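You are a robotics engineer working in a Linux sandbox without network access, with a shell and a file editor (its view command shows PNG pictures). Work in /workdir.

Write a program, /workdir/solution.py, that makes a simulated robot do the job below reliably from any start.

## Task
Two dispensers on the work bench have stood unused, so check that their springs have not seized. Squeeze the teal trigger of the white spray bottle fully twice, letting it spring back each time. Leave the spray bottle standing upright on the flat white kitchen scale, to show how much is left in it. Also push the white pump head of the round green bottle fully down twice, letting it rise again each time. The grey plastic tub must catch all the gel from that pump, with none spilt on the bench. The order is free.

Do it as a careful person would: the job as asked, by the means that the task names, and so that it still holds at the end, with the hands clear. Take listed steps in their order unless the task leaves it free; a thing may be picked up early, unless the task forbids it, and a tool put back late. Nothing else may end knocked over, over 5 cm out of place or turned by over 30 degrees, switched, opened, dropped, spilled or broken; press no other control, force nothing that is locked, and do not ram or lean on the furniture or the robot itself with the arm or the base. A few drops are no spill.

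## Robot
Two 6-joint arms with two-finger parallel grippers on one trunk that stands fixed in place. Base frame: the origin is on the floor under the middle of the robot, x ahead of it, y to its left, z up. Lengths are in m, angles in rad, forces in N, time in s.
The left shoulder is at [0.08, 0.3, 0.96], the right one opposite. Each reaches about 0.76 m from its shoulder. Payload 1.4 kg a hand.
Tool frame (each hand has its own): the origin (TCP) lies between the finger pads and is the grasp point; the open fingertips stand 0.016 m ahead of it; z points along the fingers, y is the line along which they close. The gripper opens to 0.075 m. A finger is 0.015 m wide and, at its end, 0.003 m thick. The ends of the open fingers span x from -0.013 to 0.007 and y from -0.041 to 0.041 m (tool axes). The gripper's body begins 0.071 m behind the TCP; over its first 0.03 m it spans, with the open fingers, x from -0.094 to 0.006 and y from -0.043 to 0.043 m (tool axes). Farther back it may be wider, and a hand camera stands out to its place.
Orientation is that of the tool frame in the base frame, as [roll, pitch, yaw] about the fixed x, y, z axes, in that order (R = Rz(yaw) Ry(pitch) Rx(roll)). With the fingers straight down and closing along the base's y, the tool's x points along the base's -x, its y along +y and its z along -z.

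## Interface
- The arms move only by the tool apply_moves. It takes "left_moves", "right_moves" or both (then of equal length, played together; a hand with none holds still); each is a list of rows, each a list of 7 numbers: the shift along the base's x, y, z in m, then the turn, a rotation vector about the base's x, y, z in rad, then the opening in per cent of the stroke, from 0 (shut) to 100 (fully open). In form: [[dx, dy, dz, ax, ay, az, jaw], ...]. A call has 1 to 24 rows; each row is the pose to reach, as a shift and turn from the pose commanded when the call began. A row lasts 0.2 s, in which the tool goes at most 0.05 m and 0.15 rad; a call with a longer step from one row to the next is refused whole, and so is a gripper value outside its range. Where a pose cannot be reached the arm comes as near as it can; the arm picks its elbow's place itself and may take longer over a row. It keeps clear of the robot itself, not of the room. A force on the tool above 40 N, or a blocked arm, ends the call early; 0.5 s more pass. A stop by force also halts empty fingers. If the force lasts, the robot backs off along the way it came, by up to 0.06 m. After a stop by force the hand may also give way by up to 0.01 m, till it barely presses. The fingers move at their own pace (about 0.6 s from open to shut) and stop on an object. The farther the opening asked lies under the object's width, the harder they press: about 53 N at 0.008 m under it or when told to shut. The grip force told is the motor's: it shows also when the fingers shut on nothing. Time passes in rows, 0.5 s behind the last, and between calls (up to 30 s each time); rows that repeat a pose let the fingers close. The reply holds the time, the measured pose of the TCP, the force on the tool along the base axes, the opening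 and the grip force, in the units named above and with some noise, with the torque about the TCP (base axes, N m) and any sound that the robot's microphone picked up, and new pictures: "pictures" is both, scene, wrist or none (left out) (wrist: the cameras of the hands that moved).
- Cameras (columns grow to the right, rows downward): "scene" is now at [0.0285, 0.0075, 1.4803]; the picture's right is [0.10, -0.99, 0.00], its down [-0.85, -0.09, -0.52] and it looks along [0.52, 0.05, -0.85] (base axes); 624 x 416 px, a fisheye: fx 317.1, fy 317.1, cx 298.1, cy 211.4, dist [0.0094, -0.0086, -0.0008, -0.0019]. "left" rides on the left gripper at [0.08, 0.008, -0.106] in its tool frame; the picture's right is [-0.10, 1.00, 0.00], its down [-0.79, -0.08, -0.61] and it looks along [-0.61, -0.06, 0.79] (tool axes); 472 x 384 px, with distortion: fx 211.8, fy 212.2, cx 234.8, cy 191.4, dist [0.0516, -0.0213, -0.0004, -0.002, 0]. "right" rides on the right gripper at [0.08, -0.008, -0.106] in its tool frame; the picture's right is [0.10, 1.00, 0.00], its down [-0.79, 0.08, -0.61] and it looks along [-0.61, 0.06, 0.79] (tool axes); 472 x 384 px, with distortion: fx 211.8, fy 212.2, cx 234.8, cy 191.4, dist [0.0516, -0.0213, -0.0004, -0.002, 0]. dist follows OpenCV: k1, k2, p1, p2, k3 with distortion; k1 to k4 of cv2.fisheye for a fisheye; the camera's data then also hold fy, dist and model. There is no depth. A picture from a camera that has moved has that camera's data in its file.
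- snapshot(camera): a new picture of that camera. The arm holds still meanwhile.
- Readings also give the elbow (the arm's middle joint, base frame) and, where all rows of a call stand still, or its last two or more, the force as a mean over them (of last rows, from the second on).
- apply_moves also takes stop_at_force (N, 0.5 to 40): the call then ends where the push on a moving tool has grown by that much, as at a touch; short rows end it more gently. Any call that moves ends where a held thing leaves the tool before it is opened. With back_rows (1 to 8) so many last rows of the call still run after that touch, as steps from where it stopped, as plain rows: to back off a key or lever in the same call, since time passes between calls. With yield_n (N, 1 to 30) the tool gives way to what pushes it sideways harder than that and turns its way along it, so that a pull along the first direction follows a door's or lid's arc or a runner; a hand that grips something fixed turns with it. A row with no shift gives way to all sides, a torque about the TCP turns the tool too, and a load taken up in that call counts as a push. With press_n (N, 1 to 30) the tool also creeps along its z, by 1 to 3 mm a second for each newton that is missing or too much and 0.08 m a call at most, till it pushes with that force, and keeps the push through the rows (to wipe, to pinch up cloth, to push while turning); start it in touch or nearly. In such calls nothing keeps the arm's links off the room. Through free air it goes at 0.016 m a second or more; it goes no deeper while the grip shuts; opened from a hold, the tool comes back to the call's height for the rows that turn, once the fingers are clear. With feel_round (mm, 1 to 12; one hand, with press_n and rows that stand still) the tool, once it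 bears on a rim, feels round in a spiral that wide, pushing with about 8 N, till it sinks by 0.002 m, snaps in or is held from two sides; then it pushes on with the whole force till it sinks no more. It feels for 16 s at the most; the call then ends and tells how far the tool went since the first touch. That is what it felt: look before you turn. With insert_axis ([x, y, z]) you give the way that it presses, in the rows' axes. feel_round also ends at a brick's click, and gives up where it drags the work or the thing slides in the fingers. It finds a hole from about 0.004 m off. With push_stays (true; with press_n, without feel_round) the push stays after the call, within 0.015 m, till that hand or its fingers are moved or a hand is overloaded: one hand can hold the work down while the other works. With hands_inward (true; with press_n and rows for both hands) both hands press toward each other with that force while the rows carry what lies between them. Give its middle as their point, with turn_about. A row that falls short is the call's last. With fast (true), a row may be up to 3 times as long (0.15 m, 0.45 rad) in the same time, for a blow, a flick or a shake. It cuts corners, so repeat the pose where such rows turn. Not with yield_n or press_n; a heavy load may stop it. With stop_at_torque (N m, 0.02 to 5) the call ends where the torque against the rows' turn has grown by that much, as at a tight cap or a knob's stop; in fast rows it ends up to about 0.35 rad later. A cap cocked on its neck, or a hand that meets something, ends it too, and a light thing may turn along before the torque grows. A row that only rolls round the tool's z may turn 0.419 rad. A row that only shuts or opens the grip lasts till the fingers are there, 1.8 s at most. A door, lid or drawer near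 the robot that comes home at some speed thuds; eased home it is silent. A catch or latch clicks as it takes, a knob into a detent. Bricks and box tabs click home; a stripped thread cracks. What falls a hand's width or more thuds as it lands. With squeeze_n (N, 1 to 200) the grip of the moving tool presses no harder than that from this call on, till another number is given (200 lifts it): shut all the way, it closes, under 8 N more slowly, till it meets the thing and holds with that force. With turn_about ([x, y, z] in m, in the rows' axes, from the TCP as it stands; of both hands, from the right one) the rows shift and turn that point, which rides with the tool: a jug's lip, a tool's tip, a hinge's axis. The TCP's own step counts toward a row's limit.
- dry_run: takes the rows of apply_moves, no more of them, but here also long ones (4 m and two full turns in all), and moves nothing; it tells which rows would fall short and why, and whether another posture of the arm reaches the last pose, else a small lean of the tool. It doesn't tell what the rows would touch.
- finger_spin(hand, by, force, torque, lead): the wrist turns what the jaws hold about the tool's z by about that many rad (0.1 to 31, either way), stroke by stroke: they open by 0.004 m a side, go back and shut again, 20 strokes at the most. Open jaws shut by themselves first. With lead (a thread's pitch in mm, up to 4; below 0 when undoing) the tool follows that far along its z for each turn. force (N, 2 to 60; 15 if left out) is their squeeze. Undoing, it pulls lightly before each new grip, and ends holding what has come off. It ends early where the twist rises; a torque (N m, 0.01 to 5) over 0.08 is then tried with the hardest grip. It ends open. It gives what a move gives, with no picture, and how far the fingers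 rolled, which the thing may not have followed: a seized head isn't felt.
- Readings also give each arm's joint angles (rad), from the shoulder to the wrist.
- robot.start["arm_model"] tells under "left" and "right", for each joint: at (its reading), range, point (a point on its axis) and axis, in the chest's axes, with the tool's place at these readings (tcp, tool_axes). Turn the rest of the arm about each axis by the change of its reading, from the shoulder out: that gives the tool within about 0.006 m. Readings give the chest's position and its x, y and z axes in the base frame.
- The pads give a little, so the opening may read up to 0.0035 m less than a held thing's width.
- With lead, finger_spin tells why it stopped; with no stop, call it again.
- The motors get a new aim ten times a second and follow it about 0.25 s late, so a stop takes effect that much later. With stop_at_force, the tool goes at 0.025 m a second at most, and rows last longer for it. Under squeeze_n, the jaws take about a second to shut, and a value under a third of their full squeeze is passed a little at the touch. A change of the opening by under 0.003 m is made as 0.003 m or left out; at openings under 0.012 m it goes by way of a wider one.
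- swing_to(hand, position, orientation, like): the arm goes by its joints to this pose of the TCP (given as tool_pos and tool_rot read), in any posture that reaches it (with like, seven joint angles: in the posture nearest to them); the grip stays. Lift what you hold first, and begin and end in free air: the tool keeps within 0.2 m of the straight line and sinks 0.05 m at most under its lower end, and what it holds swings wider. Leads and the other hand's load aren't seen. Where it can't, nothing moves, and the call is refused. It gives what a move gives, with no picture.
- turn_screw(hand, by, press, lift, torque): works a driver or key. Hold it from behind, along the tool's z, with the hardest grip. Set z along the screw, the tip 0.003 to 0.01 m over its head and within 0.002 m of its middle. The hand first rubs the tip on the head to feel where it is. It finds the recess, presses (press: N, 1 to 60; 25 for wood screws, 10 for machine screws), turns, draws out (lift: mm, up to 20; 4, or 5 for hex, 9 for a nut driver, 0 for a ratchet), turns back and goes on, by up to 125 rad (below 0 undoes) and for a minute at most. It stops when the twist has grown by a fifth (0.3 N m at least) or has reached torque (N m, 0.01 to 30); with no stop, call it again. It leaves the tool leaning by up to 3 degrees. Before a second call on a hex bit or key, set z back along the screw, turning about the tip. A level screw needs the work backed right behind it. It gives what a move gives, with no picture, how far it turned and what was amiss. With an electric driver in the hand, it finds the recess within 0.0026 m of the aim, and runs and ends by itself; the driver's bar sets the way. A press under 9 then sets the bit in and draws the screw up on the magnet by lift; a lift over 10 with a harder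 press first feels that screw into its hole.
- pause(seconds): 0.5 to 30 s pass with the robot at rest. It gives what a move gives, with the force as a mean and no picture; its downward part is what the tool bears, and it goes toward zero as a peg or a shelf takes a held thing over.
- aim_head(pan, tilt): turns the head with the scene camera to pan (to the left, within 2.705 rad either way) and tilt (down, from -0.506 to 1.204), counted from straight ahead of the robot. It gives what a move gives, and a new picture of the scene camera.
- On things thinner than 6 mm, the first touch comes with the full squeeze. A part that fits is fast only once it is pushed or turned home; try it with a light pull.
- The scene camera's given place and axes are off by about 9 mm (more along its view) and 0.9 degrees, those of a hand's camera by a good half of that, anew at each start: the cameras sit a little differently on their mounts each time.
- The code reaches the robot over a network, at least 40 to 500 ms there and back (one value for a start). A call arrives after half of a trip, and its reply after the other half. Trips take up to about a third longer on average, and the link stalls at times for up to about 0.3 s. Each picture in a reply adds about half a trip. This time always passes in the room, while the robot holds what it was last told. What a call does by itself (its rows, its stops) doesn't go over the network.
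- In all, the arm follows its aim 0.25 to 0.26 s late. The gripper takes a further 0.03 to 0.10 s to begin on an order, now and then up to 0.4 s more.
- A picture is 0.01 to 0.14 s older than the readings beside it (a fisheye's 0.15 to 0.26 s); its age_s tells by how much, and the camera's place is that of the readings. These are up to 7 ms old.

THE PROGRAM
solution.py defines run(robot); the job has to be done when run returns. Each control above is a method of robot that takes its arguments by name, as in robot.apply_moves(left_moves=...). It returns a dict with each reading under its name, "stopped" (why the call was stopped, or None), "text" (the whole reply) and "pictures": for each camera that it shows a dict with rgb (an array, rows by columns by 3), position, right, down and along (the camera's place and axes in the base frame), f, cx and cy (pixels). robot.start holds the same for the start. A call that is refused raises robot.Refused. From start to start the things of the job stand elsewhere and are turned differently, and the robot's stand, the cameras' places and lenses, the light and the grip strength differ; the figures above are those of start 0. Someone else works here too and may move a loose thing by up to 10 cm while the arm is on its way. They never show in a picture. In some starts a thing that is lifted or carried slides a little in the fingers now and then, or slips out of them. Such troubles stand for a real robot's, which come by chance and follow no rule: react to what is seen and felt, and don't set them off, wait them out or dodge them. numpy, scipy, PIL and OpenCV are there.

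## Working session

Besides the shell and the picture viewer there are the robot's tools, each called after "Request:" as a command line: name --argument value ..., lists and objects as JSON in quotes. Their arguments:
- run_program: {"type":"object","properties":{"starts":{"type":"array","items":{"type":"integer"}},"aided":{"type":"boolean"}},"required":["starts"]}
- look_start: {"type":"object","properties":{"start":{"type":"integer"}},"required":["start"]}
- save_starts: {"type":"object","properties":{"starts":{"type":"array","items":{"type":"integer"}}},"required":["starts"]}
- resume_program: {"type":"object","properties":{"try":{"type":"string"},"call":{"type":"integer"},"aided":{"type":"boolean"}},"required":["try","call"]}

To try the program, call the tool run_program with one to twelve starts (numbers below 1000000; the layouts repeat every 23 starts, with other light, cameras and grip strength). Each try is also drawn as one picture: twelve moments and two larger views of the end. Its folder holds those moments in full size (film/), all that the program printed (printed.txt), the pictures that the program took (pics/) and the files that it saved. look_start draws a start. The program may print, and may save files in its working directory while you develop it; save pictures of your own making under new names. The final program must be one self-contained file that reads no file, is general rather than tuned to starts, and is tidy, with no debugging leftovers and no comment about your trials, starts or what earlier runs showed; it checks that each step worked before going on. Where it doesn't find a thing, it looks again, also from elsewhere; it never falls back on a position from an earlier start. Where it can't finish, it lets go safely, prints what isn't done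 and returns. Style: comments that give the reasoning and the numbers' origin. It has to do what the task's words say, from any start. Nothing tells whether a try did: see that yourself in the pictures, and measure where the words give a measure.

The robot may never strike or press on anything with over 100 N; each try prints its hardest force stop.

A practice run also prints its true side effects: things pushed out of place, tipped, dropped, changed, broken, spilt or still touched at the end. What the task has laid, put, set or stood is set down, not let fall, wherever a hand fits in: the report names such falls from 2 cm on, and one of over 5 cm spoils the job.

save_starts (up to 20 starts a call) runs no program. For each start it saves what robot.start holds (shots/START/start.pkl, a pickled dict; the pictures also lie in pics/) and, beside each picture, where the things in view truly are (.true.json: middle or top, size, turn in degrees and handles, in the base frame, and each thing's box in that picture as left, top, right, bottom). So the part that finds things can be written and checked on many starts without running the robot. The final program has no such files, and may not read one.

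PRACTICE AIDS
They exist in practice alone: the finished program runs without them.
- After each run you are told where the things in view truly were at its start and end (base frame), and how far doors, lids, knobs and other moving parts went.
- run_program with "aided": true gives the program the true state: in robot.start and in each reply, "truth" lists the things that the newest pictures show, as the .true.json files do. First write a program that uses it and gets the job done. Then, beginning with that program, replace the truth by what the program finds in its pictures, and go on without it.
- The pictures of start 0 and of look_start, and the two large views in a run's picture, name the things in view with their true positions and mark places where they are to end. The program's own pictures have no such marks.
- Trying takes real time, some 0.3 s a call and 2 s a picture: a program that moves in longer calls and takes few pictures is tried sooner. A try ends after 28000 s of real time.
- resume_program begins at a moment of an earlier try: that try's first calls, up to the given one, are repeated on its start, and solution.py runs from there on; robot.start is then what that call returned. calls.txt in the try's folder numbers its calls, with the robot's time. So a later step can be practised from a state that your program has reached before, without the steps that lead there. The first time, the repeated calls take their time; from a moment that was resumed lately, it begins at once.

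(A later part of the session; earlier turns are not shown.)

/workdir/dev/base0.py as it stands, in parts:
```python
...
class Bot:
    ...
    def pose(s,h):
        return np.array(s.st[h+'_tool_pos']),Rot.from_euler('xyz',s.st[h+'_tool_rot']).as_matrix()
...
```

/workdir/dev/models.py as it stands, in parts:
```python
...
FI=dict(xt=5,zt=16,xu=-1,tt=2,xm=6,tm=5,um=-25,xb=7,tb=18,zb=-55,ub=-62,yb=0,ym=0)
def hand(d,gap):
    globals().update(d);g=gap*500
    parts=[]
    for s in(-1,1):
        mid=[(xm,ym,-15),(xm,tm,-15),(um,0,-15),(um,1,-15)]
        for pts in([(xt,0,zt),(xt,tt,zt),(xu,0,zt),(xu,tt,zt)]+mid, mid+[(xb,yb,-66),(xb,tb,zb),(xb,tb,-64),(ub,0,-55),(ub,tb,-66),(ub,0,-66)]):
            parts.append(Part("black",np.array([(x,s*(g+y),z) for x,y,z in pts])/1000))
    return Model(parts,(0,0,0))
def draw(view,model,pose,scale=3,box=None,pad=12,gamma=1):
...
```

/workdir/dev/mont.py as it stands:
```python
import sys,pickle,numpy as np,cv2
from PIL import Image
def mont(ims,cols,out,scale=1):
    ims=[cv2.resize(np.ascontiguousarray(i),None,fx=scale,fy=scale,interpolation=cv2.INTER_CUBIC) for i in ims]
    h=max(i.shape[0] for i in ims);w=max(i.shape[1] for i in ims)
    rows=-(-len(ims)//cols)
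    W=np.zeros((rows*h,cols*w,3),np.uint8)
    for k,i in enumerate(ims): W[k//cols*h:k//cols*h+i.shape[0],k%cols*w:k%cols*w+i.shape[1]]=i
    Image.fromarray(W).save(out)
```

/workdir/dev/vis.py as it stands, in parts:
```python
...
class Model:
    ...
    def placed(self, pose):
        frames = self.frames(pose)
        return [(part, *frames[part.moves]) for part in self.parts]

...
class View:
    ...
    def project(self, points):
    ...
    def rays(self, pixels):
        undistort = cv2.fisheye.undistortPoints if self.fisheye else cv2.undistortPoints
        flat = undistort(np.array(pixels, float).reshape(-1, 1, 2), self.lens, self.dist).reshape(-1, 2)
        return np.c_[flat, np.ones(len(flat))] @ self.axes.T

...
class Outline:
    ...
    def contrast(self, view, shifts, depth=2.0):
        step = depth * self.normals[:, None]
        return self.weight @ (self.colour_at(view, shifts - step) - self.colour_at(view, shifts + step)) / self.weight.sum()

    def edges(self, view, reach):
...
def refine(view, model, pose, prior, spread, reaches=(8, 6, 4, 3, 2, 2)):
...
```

```bash
cd /workdir/dev; python3 - <<'EOF'
from mont import *
L=pickle.load(open('../runs/013_start6/log.pkl','rb'))
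print([(i,e['tag']) for i,e in enumerate(L)])
ims=[np.rot90(L[i]['pic']['rgb'],1) for i in(1,2,3,5)]
mont(ims,4,'../tmp/m0.png',1.1)
ims=[L[i]['pic']['rgb'][::-1,::-1] for i in(12,14,16,19)]
mont(ims,2,'../tmp/m1.png',1.6)
EOF
```

```text
[(0, 'park'), (1, 'pump far'), (2, 'pump near'), (3, 'pump press'), (4, 'pump press'), (5, 'pump press'), (6, 'pump near'), (7, 'pump press'), (8, 'pump press'), (9, 'pump press'), (10, 'pump near'), (11, 'park'), (12, 'spray'), (13, 'spray'), (14, 'spray'), (15, 'spray'), (16, 'spray in'), (17, 'squeeze'), (18, 'squeeze'), (19, 'squeeze'), (20, 'spray in'), (21, 'squeeze'), (22, 'spray in'), (23, 'end')]
```

View /workdir/tmp/m0.png

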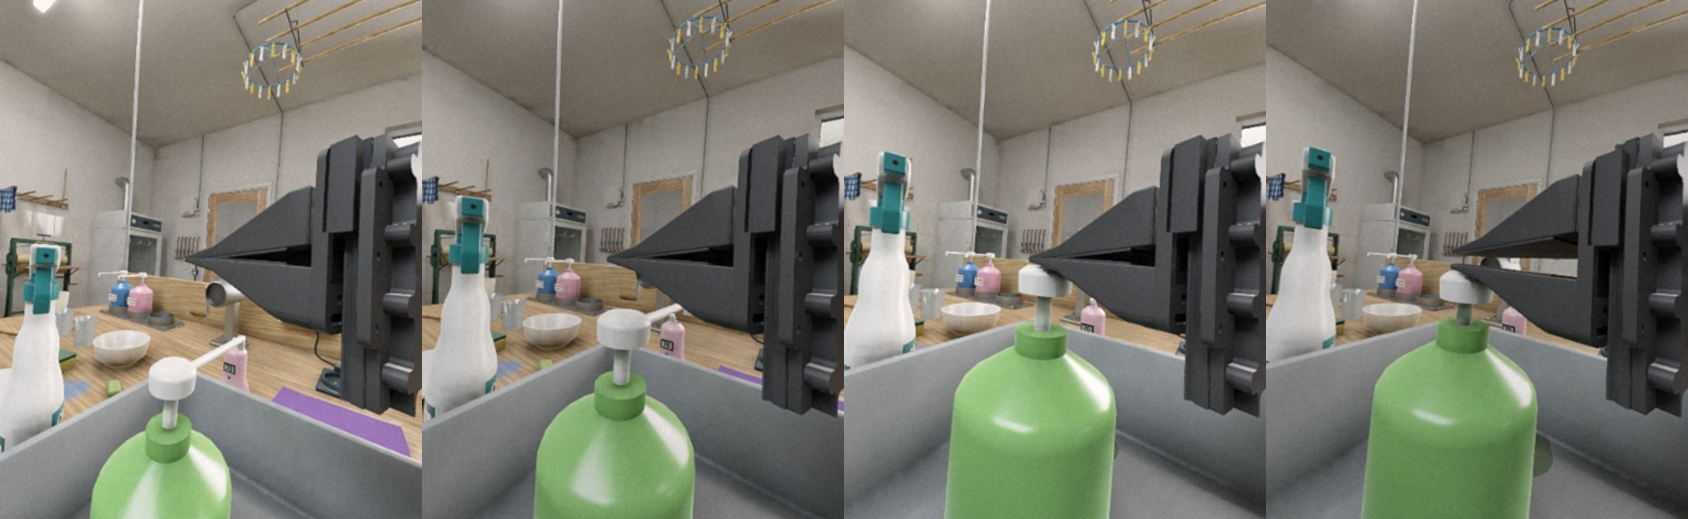

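View /workdir/tmp/m1.png

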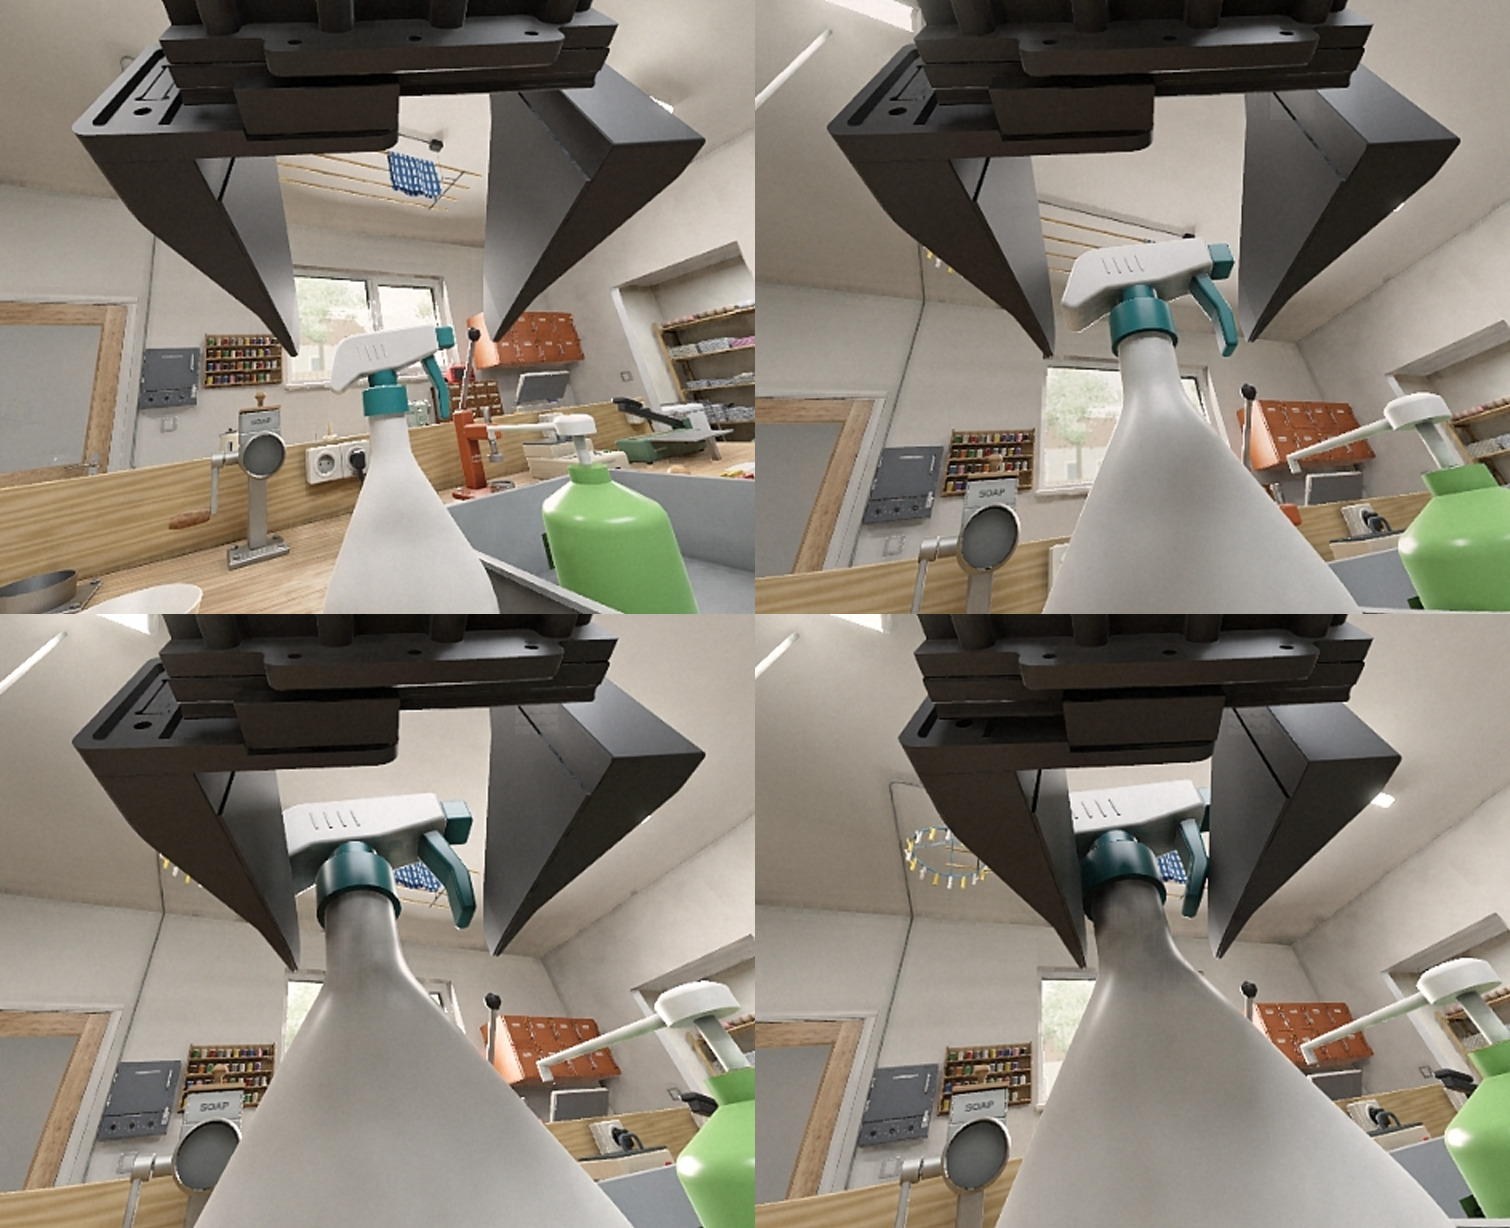

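```bash
cd /workdir/dev; cat > data.py <<'EOF'
import pickle,glob,numpy as np
def thing(truth,name):
    if isinstance(truth,dict): truth=truth['things']
    for t in truth or []:
        if t['name']==name: return t
def load(pat):
    out=[]
    for f in sorted(glob.glob(f'/workdir/runs/{pat}/log.pkl')):
        for i,e in enumerate(pickle.load(open(f,'rb'))):
            if e.get('kind')=='pic': e['run']=f.split('/')[-2];e['i']=i;out.append(e)
    return out
def true_pose(e,what):
    T=e['truth']
    if what=='spray':
        s=thing(T,'spray bottle');t=thing(T,'spray bottle trigger')
        return s and np.array([*s['centre'][:2],s['centre'][2]+.08,np.radians(s['yaw']+180),0,0,np.radians(t['now']) if t else 0])
    if what=='pump':
        s=thing(T,'stain gel pump bottle');t=thing(T,'stain gel pump')
        return s and np.array([*s['centre'][:2],1.004,np.radians(s['yaw']-90),0,0,t['now'] if t else 0])
    if what=='scale':
        s=thing(T,'kitchen scale');return s and np.array([*s['centre'][:2],.878,np.radians(s['yaw']+90),0,0,0])
    if what=='tub':
        s=thing(T,'drip tub');return s and np.array([*s['centre'][:2],.96,np.radians(s['yaw']-90),0,0,0])
EOF
cat > bundle.py <<'EOF'
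from models import *
from scipy.spatial import ConvexHull
def hulldist(view,model,pose,owner,flat):
    """signed distance (normalised plane) of the points from their part's outline"""
    out=np.zeros(len(owner))
    for k,(part,R,t) in enumerate(model.placed(pose)):
        m=owner==k
        if not m.any(): continue
        s=(part.corners@R.T+t-view.eye)@view.axes;f=s[:,:2]/np.maximum(s[:,2:],.005)
        h=f[cv2.convexHull(f.astype(np.float32),returnPoints=False).ravel()]
        e=np.roll(h,-1,0)-h;n=e[:,::-1]*[1,-1];n/=np.linalg.norm(n,axis=1,keepdims=True)+1e-12
        out[m]=(flat[m]@n.T-(n*h).sum(1)).max(1)
    return out
def bundle(make,par,free,items,spread,iters=6,reach=3,sig=3.,gapof=None,verbose=True):
    """items: dicts view,pose,prior.  make(par,item)"""
    par=dict(par);p0=dict(par);spread=np.array(spread,float);fr=np.flatnonzero(spread)
    for it in range(iters):
        S=np.zeros((len(free),)*2);g=np.zeros(len(free));ms=[]
        cache={}
        def M(k,item):
            key=(k,item.get('key'))
            if key not in cache:
                d=dict(par)
                if k is not None:d[k]+=.1 if k!='pw' else .01
                cache[key]=make(d,item)
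            return cache[key]
        for item in items:
            v=item['view'];m=M(None,item)
            item['pose'],mt=refine(v,m,item['pose'],item['prior'],spread,(reach+1,reach,2));ms.append(mt);item['match']=mt
            if mt<.25: continue
            l=Outline(v,m,item['pose']);off,tr=l.edges(v,reach)
            px=l.pixels+off[:,None]*l.normals
            def fl(px): r=v.rays(px)@v.axes;return r[:,:2]/r[:,2:]
            flat=fl(px);r=hulldist(v,m,item['pose'],l.owner,flat)
            sc=1/np.maximum(np.abs(hulldist(v,m,item['pose'],l.owner,fl(l.pixels+l.normals))),1e-3)
            Jp=np.stack([(hulldist(v,m,item['pose']+1e-3*spread*(np.arange(7)==k),l.owner,flat)-r)/1e-3 for k in fr],1)*sc[:,None]
            Js=np.stack([(hulldist(v,M(k,item),item['pose'],l.owner,flat)-r)/.1 for k in free],1)*sc[:,None]
            r=r*sc;w=.3*l.weight*tr/(1+(r/(.5*reach))**2)**2
            A=Jp.T@(w[:,None]*Jp)+np.eye(len(fr));B=Jp.T@(w[:,None]*Js);gp=Jp.T@(w*r)+(item['pose']-item['prior'])[fr]/spread[fr]
            S+=Js.T@(w[:,None]*Js)-B.T@np.linalg.solve(A,B);g+=Js.T@(w*r)-B.T@np.linalg.solve(A,gp)
        sc=np.array([1 if k!='pw' else .1 for k in free])
        d0=np.array([par[k]-p0[k] for k in free])/sc
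        lam=1/sig**2*len(items)/10
        d=-np.linalg.solve(S+lam*np.eye(len(free)),g+lam*d0*.3)
        d=np.clip(d,-2,2)
        for k,x,s in zip(free,d,sc): par[k]=round(par[k]+x*s,2)
        if verbose: print(it,'match %.3f min %.2f'%(np.mean(ms),min(ms)),'step %.2f'%abs(d).max(),flush=True)
    return par
def shifts(r,step):
    a=np.arange(-r,r+.1,step);return np.stack(np.meshgrid(a,a),-1).reshape(1,-1,2).astype(np.float32)
def track(view,model,prior,spread,radius=36):
    l=Outline(view,model,prior,4)
    if l.count<20: return prior,0
    sh=shifts(radius,2);c=l.contrast(view,sh,3.);s=sh[0,c.argmax()]
    ray=view.rays([view.project(prior[:3])+s])[0];pose=prior.copy();pose[:3]=view.eye+ray/np.linalg.norm(ray)*np.linalg.norm(prior[:3]-view.eye)
    return refine(view,model,pose,prior,spread,(12,10,8,6,4,3,2,2))
EOF
cat > c_hand.py <<'EOF'
from bundle import *;from data import *;from mont import *
np.set_printoptions(precision=1,suppress=True,linewidth=150)
E=[e for e in load('009*')+load('013*') if e['cam']!='scene' and e['tag'] in('spray','pump far')]
def toolview(e):
    v=View(e['pic']);v.eye=e['R'].T@(v.eye-e['p']);v.axes=e['R'].T@v.axes;return v
seen=set();items=[]
for e in E:
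    k=(e['run'],e['cam'])
    if k in seen: continue
    seen.add(k);items.append(dict(view=toolview(e),prior=np.zeros(7),key=round(e['gap'],3),e=e))
sp=[.003,.003,.004,.008,.008,.008,0]
for it in items:
    it['pose'],m=track(it['view'],hand(FI,it['key']),np.zeros(7),sp,10);print(it['e']['run'],it['e']['cam'],it['view'].eye*1000,it['pose']*1000,round(m,2))
mont([draw(it['view'],hand(FI,it['key']),it['pose'],480,box=np.array([0,150,472,384])) for it in items[:8]],2,'../tmp/m0.png',1.5)
EOF
python3 c_hand.py
```

```text
009_start0 right [  80.1   -8.6 -105.4] [ 6.7  2.4  0.6  0.2 -0.9 -2.4  0. ] 0.22
009_start0 left [  78.6    9.3 -107.1] [ 1.7  0.9  0.8  0.2  2.2 -1.3  0. ] 0.23
009_start1 right [  79.9  -10.1 -105.6] [-1.7 -3.4 -7.6  0.  -0.8 -1.2  0. ] 0.18
009_start1 left [  78.5    8.8 -106.7] [ 3.1  7.7  1.  -0.9 -0.7 -2.9  0. ] 0.3
009_start2 right [  78.2   -8.4 -103.9] [ 3.4 -3.5  0.4  0.3 -2.5 -1.8  0. ] 0.25
009_start2 left [  78.7    9.1 -106.4] [-2.4 -0.3 -4.3 -1.3  4.5 -2.2  0. ] 0.24
009_start3 right [  79.7   -8.6 -107. ] [ 0.2 -2.5  0.9  0.1 -0.9 -0.3  0. ] 0.26
009_start3 left [  79.     6.9 -107.8] [ 3.   4.3 -3.9  1.4 -5.8 -2.9  0. ] 0.27
013_start1 right [  80.6   -8.5 -105.6] [-3.6 -0.1 -4.6 -0.2  0.4  0.3  0. ] 0.19
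013_start1 left [  78.6    8.9 -106.5] [ 3.3  7.6  1.1 -1.2  0.2 -3.3  0. ] 0.29
013_start10 right [  79.1   -8.8 -107.1] [ 0.4  3.9  8.1 -0.2  1.4  1.9  0. ] 0.32
013_start10 left [  78.4    6.5 -106.6] [ 7.1  1.8 -0.3  0.8 -0.9 -3.8  0. ] 0.28
013_start12 right [  79.8   -8.6 -107.1] [ 0.2 -0.8  3.7 -0.2 -0.2  0.5  0. ] 0.26
013_start12 left [  77.8    5.7 -107. ] [ 6.1 -1.4  1.5  1.7 -2.7 -2.6  0. ] 0.25
013_start4 right [  80.2   -8.5 -106.6] [ 4.1 -3.7 -2.2 -0.2 -0.2 -2.7  0. ] 0.2
013_start4 left [  79.3    6.8 -107.7] [ 4.4 -0.2  2.   0.7 -1.  -2.5  0. ] 0.21
013_start5 right [  80.7   -8.7 -106.4] [ 4.1  4.6 -0.6  0.   0.3 -1.9  0. ] 0.21
013_start5 left [  79.1    9.  -107. ] [ 9.2 -3.4  2.   2.2 -2.1 -3.2  0. ] 0.24
013_start6 right [  79.9   -8.4 -107.3] [ 2.3 -0.9  4.5  0.  -0.7 -0.4  0. ] 0.3
013_start6 left [  78.8    6.6 -107.5] [ 1.6  0.1 -2.7 -1.2  4.9 -1.8  0. ] 0.2
013_start7 right [  79.6   -8.  -105.5] [ 7.1  0.5  3.5 -0.2 -0.4 -2.5  0. ] 0.25
013_start7 left [  78.2    8.4 -105.5] [ 8.2 -0.9  1.1  1.9 -2.5 -4.3  0. ] 0.33
013_start8 right [  78.9   -8.4 -105.8] [ 4.2  0.8 -0.6 -0.3  0.4 -2.2  0. ] 0.23
013_start8 left [  78.1    8.3 -105.7] [-5.1 -1.2 -4.1 -2.2  5.3 -1.   0. ] 0.23
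013_start9 right [  80.2   -9.4 -106.2] [ 5.9 -0.7 -1.7 -0.5 -0.  -3.2  0. ] 0.25
013_start9 left [  78.8    8.9 -107.5] [ 2.4  0.9  4.8  0.4 -2.6  0.6  0. ] 0.26
```

View /workdir/tmp/m0.png

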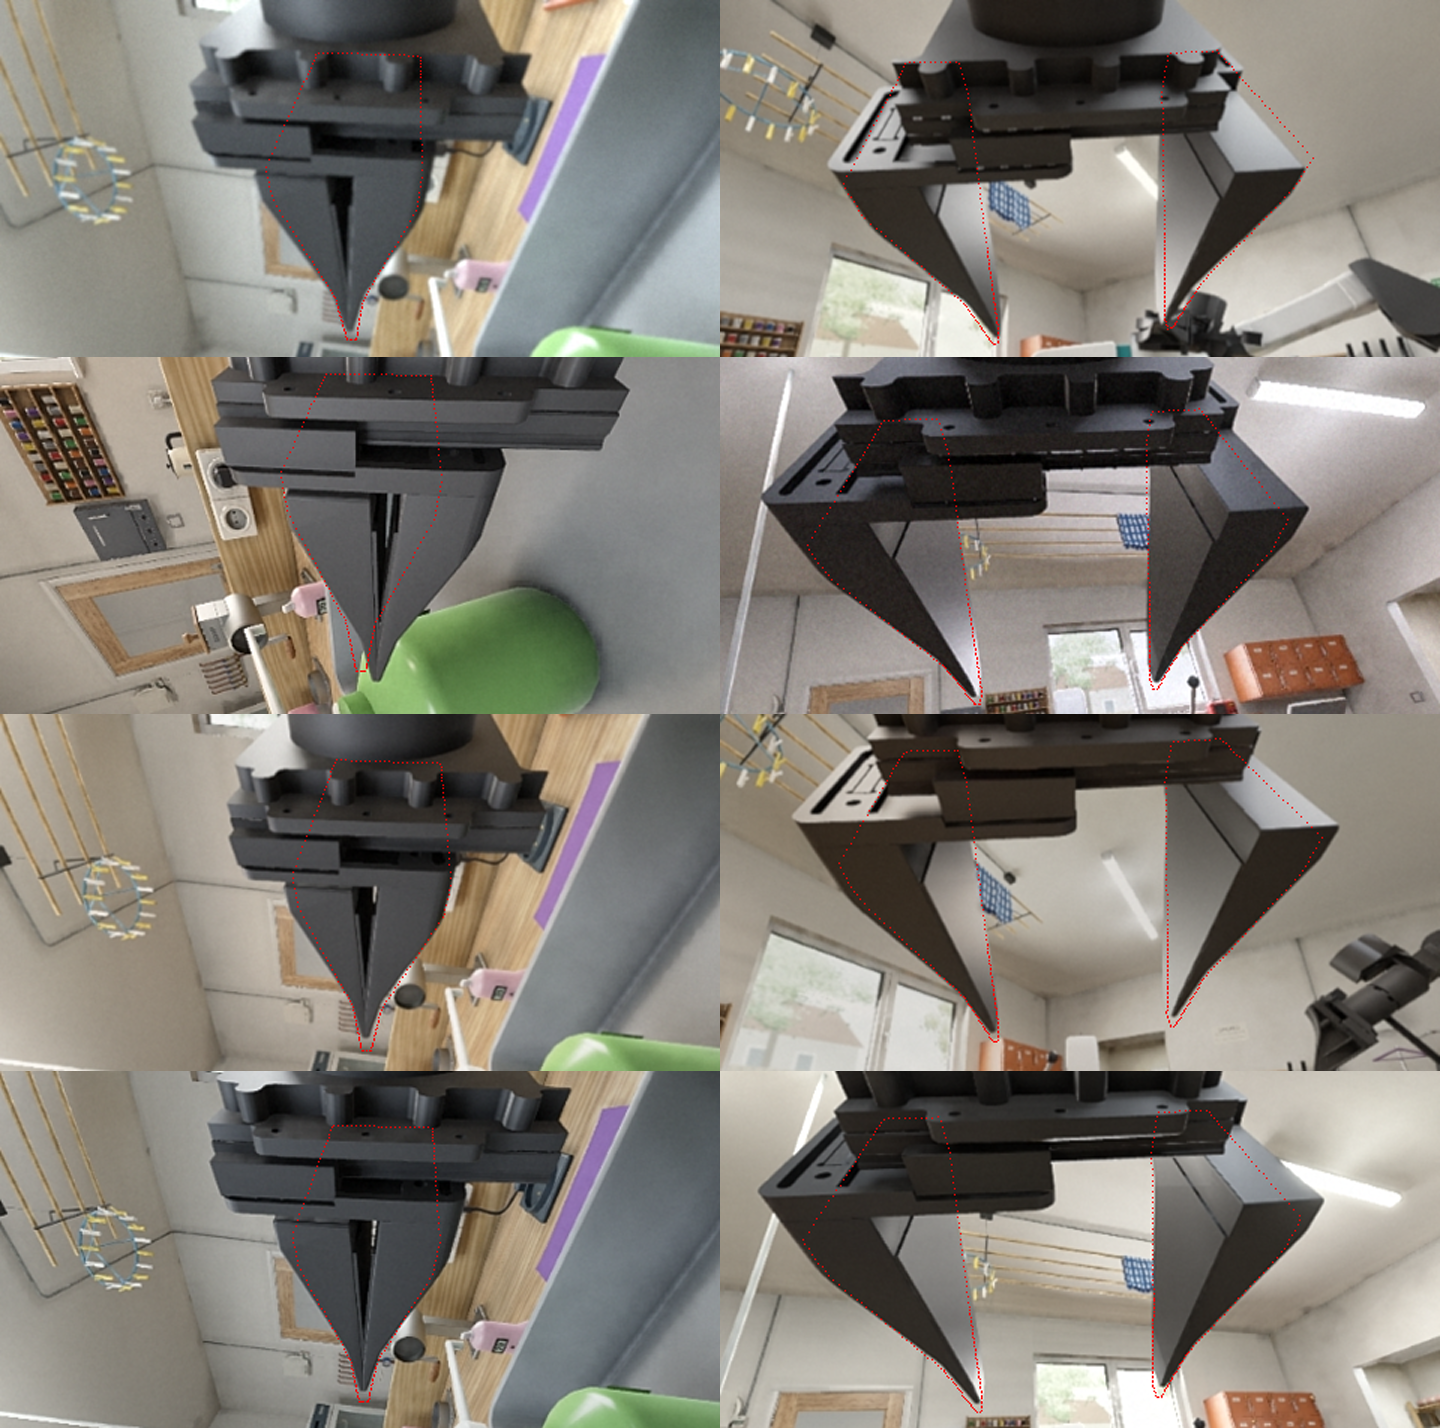

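```bash
cd /workdir; ls; ls dev runs shots; wc -l dev/*.py; cat dev/arm.py
```

```text
dev
pics
runs
shots
solution.py
start0
tmp
dev:
arm.py
base0.py
base1.py
bundle.py
c_hand.py
cam.py
data.py
e1.py
e10.py
e11.py
e12.py
e2.py
e3.py
e4.py
e5.py
e6.py
e7.py
e8.py
e9.py
kin.py
lib1.py
models.py
mont.py
opt.py
t1.py
vis.py

runs:
002_start11
003_start11
004_start11
005_start11
006_start11
007_start11
008_start11
009_start0
009_start1
009_start2
009_start3
010_start0
010_start1
011_start0
011_start1
012_start1
012_start2
013_start1
013_start10
013_start12
013_start4
013_start5
013_start6
013_start7
013_start8
013_start9

shots:
0
1
10
11
12
2
3
4
5
6
7
8
9
  116 dev/arm.py
   33 dev/base0.py
   47 dev/base1.py
   56 dev/bundle.py
   14 dev/c_hand.py
   32 dev/cam.py
   23 dev/data.py
   21 dev/e1.py
   24 dev/e10.py
   26 dev/e11.py
   54 dev/e12.py
   49 dev/e2.py
   23 dev/e3.py
   40 dev/e4.py
   48 dev/e5.py
   33 dev/e6.py
   26 dev/e7.py
   59 dev/e8.py
   39 dev/e9.py
   61 dev/kin.py
   94 dev/lib1.py
   54 dev/models.py
    9 dev/mont.py
   17 dev/opt.py
    9 dev/t1.py
  194 dev/vis.py
 1201 total
import numpy as np
from scipy.spatial.transform import Rotation

def turn(vector):
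    return Rotation.from_rotvec(vector).as_matrix()
def turn_z(angle):
    return turn([0, 0, angle])
def turn_y(angle):
    return turn([0, angle, 0])
def rotation_vector(matrix):
    return Rotation.from_matrix(matrix).as_rotvec()

LEVEL = np.array([[0.0, 0, 1], [0, 1, 0], [-1, 0, 0]])
def pointing(heading, dip=0.0, roll=0.0):
    return turn_z(heading) @ turn_y(dip) @ LEVEL @ turn_z(roll)

UPPER, FORE, WRIST, BEND = 0.264, 0.2523, 0.074, 0.2405
TOOL = np.array([0.044, 0, 0.1664])
LOW = np.array([-1.5, -1.536, 0.035, -1.536, -1.536, -2.059])
HIGH = np.array([1.5, 2.059, 3.054, 1.536, 1.536, 2.059])
STIFFNESS = np.array([80, 80, 80, 10, 10, 10.0])
FRICTION = np.array([3.5, 7, 7, 7, 6, 3.5]) / 1000

class Arm:
    def __init__(self, robot, side):
        self.robot, self.side = robot, side
        self.shoulder = np.array([0.06, 0.3 if side == "left" else -0.3, 0.96])
        self.jaw, self.load = 100, 0.0
        self.read(robot.start)
        self.forget()

    def forward(self, joints):
        swing, shoulder, elbow, bend, yaw, roll = joints
        fore, dip = shoulder + elbow - BEND, shoulder + elbow + bend - np.pi / 2
        out = 0.02 + UPPER * np.sin(shoulder) + FORE * np.sin(fore) + WRIST * np.cos(dip)
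        up = UPPER * np.cos(shoulder) + FORE * np.cos(fore) - WRIST * np.sin(dip)
        axes = turn_z(swing) @ turn_y(dip) @ turn_z(yaw) @ LEVEL @ turn_z(roll)
        return self.shoulder + turn_z(swing) @ [out, 0, up] + axes @ TOOL, axes

    def inverse(self, place, axes):
        x, y, z = place - axes @ TOOL - self.shoulder
        swing = np.arctan2(y, x)
        along = turn_z(-swing) @ axes[:, 2]
        yaw, dip = np.arcsin(np.clip(along[1], -1, 1)), np.arctan2(-along[2], along[0])
        out, up = np.hypot(x, y) - 0.02 - WRIST * np.cos(dip), z + WRIST * np.sin(dip)
        fold = np.arccos(np.clip((out ** 2 + up ** 2 - UPPER ** 2 - FORE ** 2) / (2 * UPPER * FORE), -1, 1))
        shoulder = np.arctan2(out, up) - np.arctan2(FORE * np.sin(fold), UPPER + FORE * np.cos(fold))
        rest = (turn_z(swing) @ turn_y(dip) @ turn_z(yaw) @ LEVEL).T @ axes
        return np.array([swing, shoulder, fold + BEND, dip + np.pi / 2 - shoulder - fold - BEND, yaw, np.arctan2(rest[1, 0], rest[0, 0])])

    def room(self, place, axes):
        joints = self.inverse(place, axes)
        return min((joints - LOW).min(), (HIGH - joints).min(), joints[2] - BEND - 0.3)

    def give(self, joints):
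        """Joint lag per newton of upward push of the hand."""
        height = self.forward(joints)[0][2]
        return np.array([self.forward(joints + step)[0][2] - height for step in 1e-5 * np.eye(6)]) / 1e-5 / STIFFNESS

    def read(self, reply):
        self.place = np.array(reply[self.side + "_tool_pos"])
        self.axes = Rotation.from_euler("xyz", reply[self.side + "_tool_rot"]).as_matrix()
        self.joints = self.inverse(self.place, self.axes)
        self.force = np.array(reply[self.side + "_ft_force"])
        self.gap, self.grip = reply[self.side + "_finger_gap"], reply[self.side + "_grasp_force"]

    def forget(self):
        self.aim, self.bias = self.joints.copy(), np.zeros(6)

    def play(self, goals, pace=0.03, **options):
        path = [self.aim]
        for goal in goals:
            (p, R), (p1, R1), start = self.forward(path[-1]), self.forward(goal), path[-1]
            count = max(np.linalg.norm(p1 - p) / pace, np.linalg.norm(rotation_vector(R1 @ R.T)) / 0.1, np.abs(goal - start).max() / 0.1, 1)
            path += list(np.linspace(start, goal, int(np.ceil(count)) + 1)[1:])
        for first in range(0, len(path) - 1, 24):
            (p, R), *poses = map(self.forward, path[first:first + 25])
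            rows = [[*map(float, p1 - p), *map(float, rotation_vector(R1 @ R.T)), self.jaw] for p1, R1 in poses]
            reply = self.robot.apply_moves(**{self.side + "_moves": rows}, **options)
            self.read(reply)
            self.text=reply['text']
            if reply["stopped"]:
                print('STOP',reply["stopped"])
                self.forget()
                return False
        self.aim = path[-1]
        return True

    def reach(self, place, axes, tries=1, within=0.0012, **options):
        goal = self.inverse(place, axes)
        for _ in range(tries):
            push = FRICTION * np.tanh((goal - self.joints) / 0.004) + self.load * self.give(goal)
            if not self.play([goal + self.bias + push], **options):
                return False
            self.bias += 0.6 * (goal - self.joints)
            if DEBUG: print('  reach',self.side[0],place.round(3),((self.place-place)*1000).round(1),(self.bias*1000).round())
            if np.linalg.norm(self.place - place) < within:
                break
        return True
DEBUG=True
import pickle
def thing(truth,name):
    if isinstance(truth,dict): truth=truth['things']
    for t in truth:
        if t['name']==name: return t
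def now(res,name):
    t=thing(res['truth'],name); return t and t['now']
LOG=[]
def snap(a,cam=None,tag=''):
    res=a.robot.snapshot(camera=cam or a.side)
    LOG.append(dict(kind='pic',tag=tag,cam=cam or a.side,pic=res['pictures'][cam or a.side],p=a.place,R=a.axes,gap=a.gap,truth=res.get('truth')))
    return res
def run(robot):
    np.set_printoptions(precision=3,suppress=True,linewidth=170)
    try: work(robot)
    finally: pickle.dump(LOG,open('log.pkl','wb'))
```

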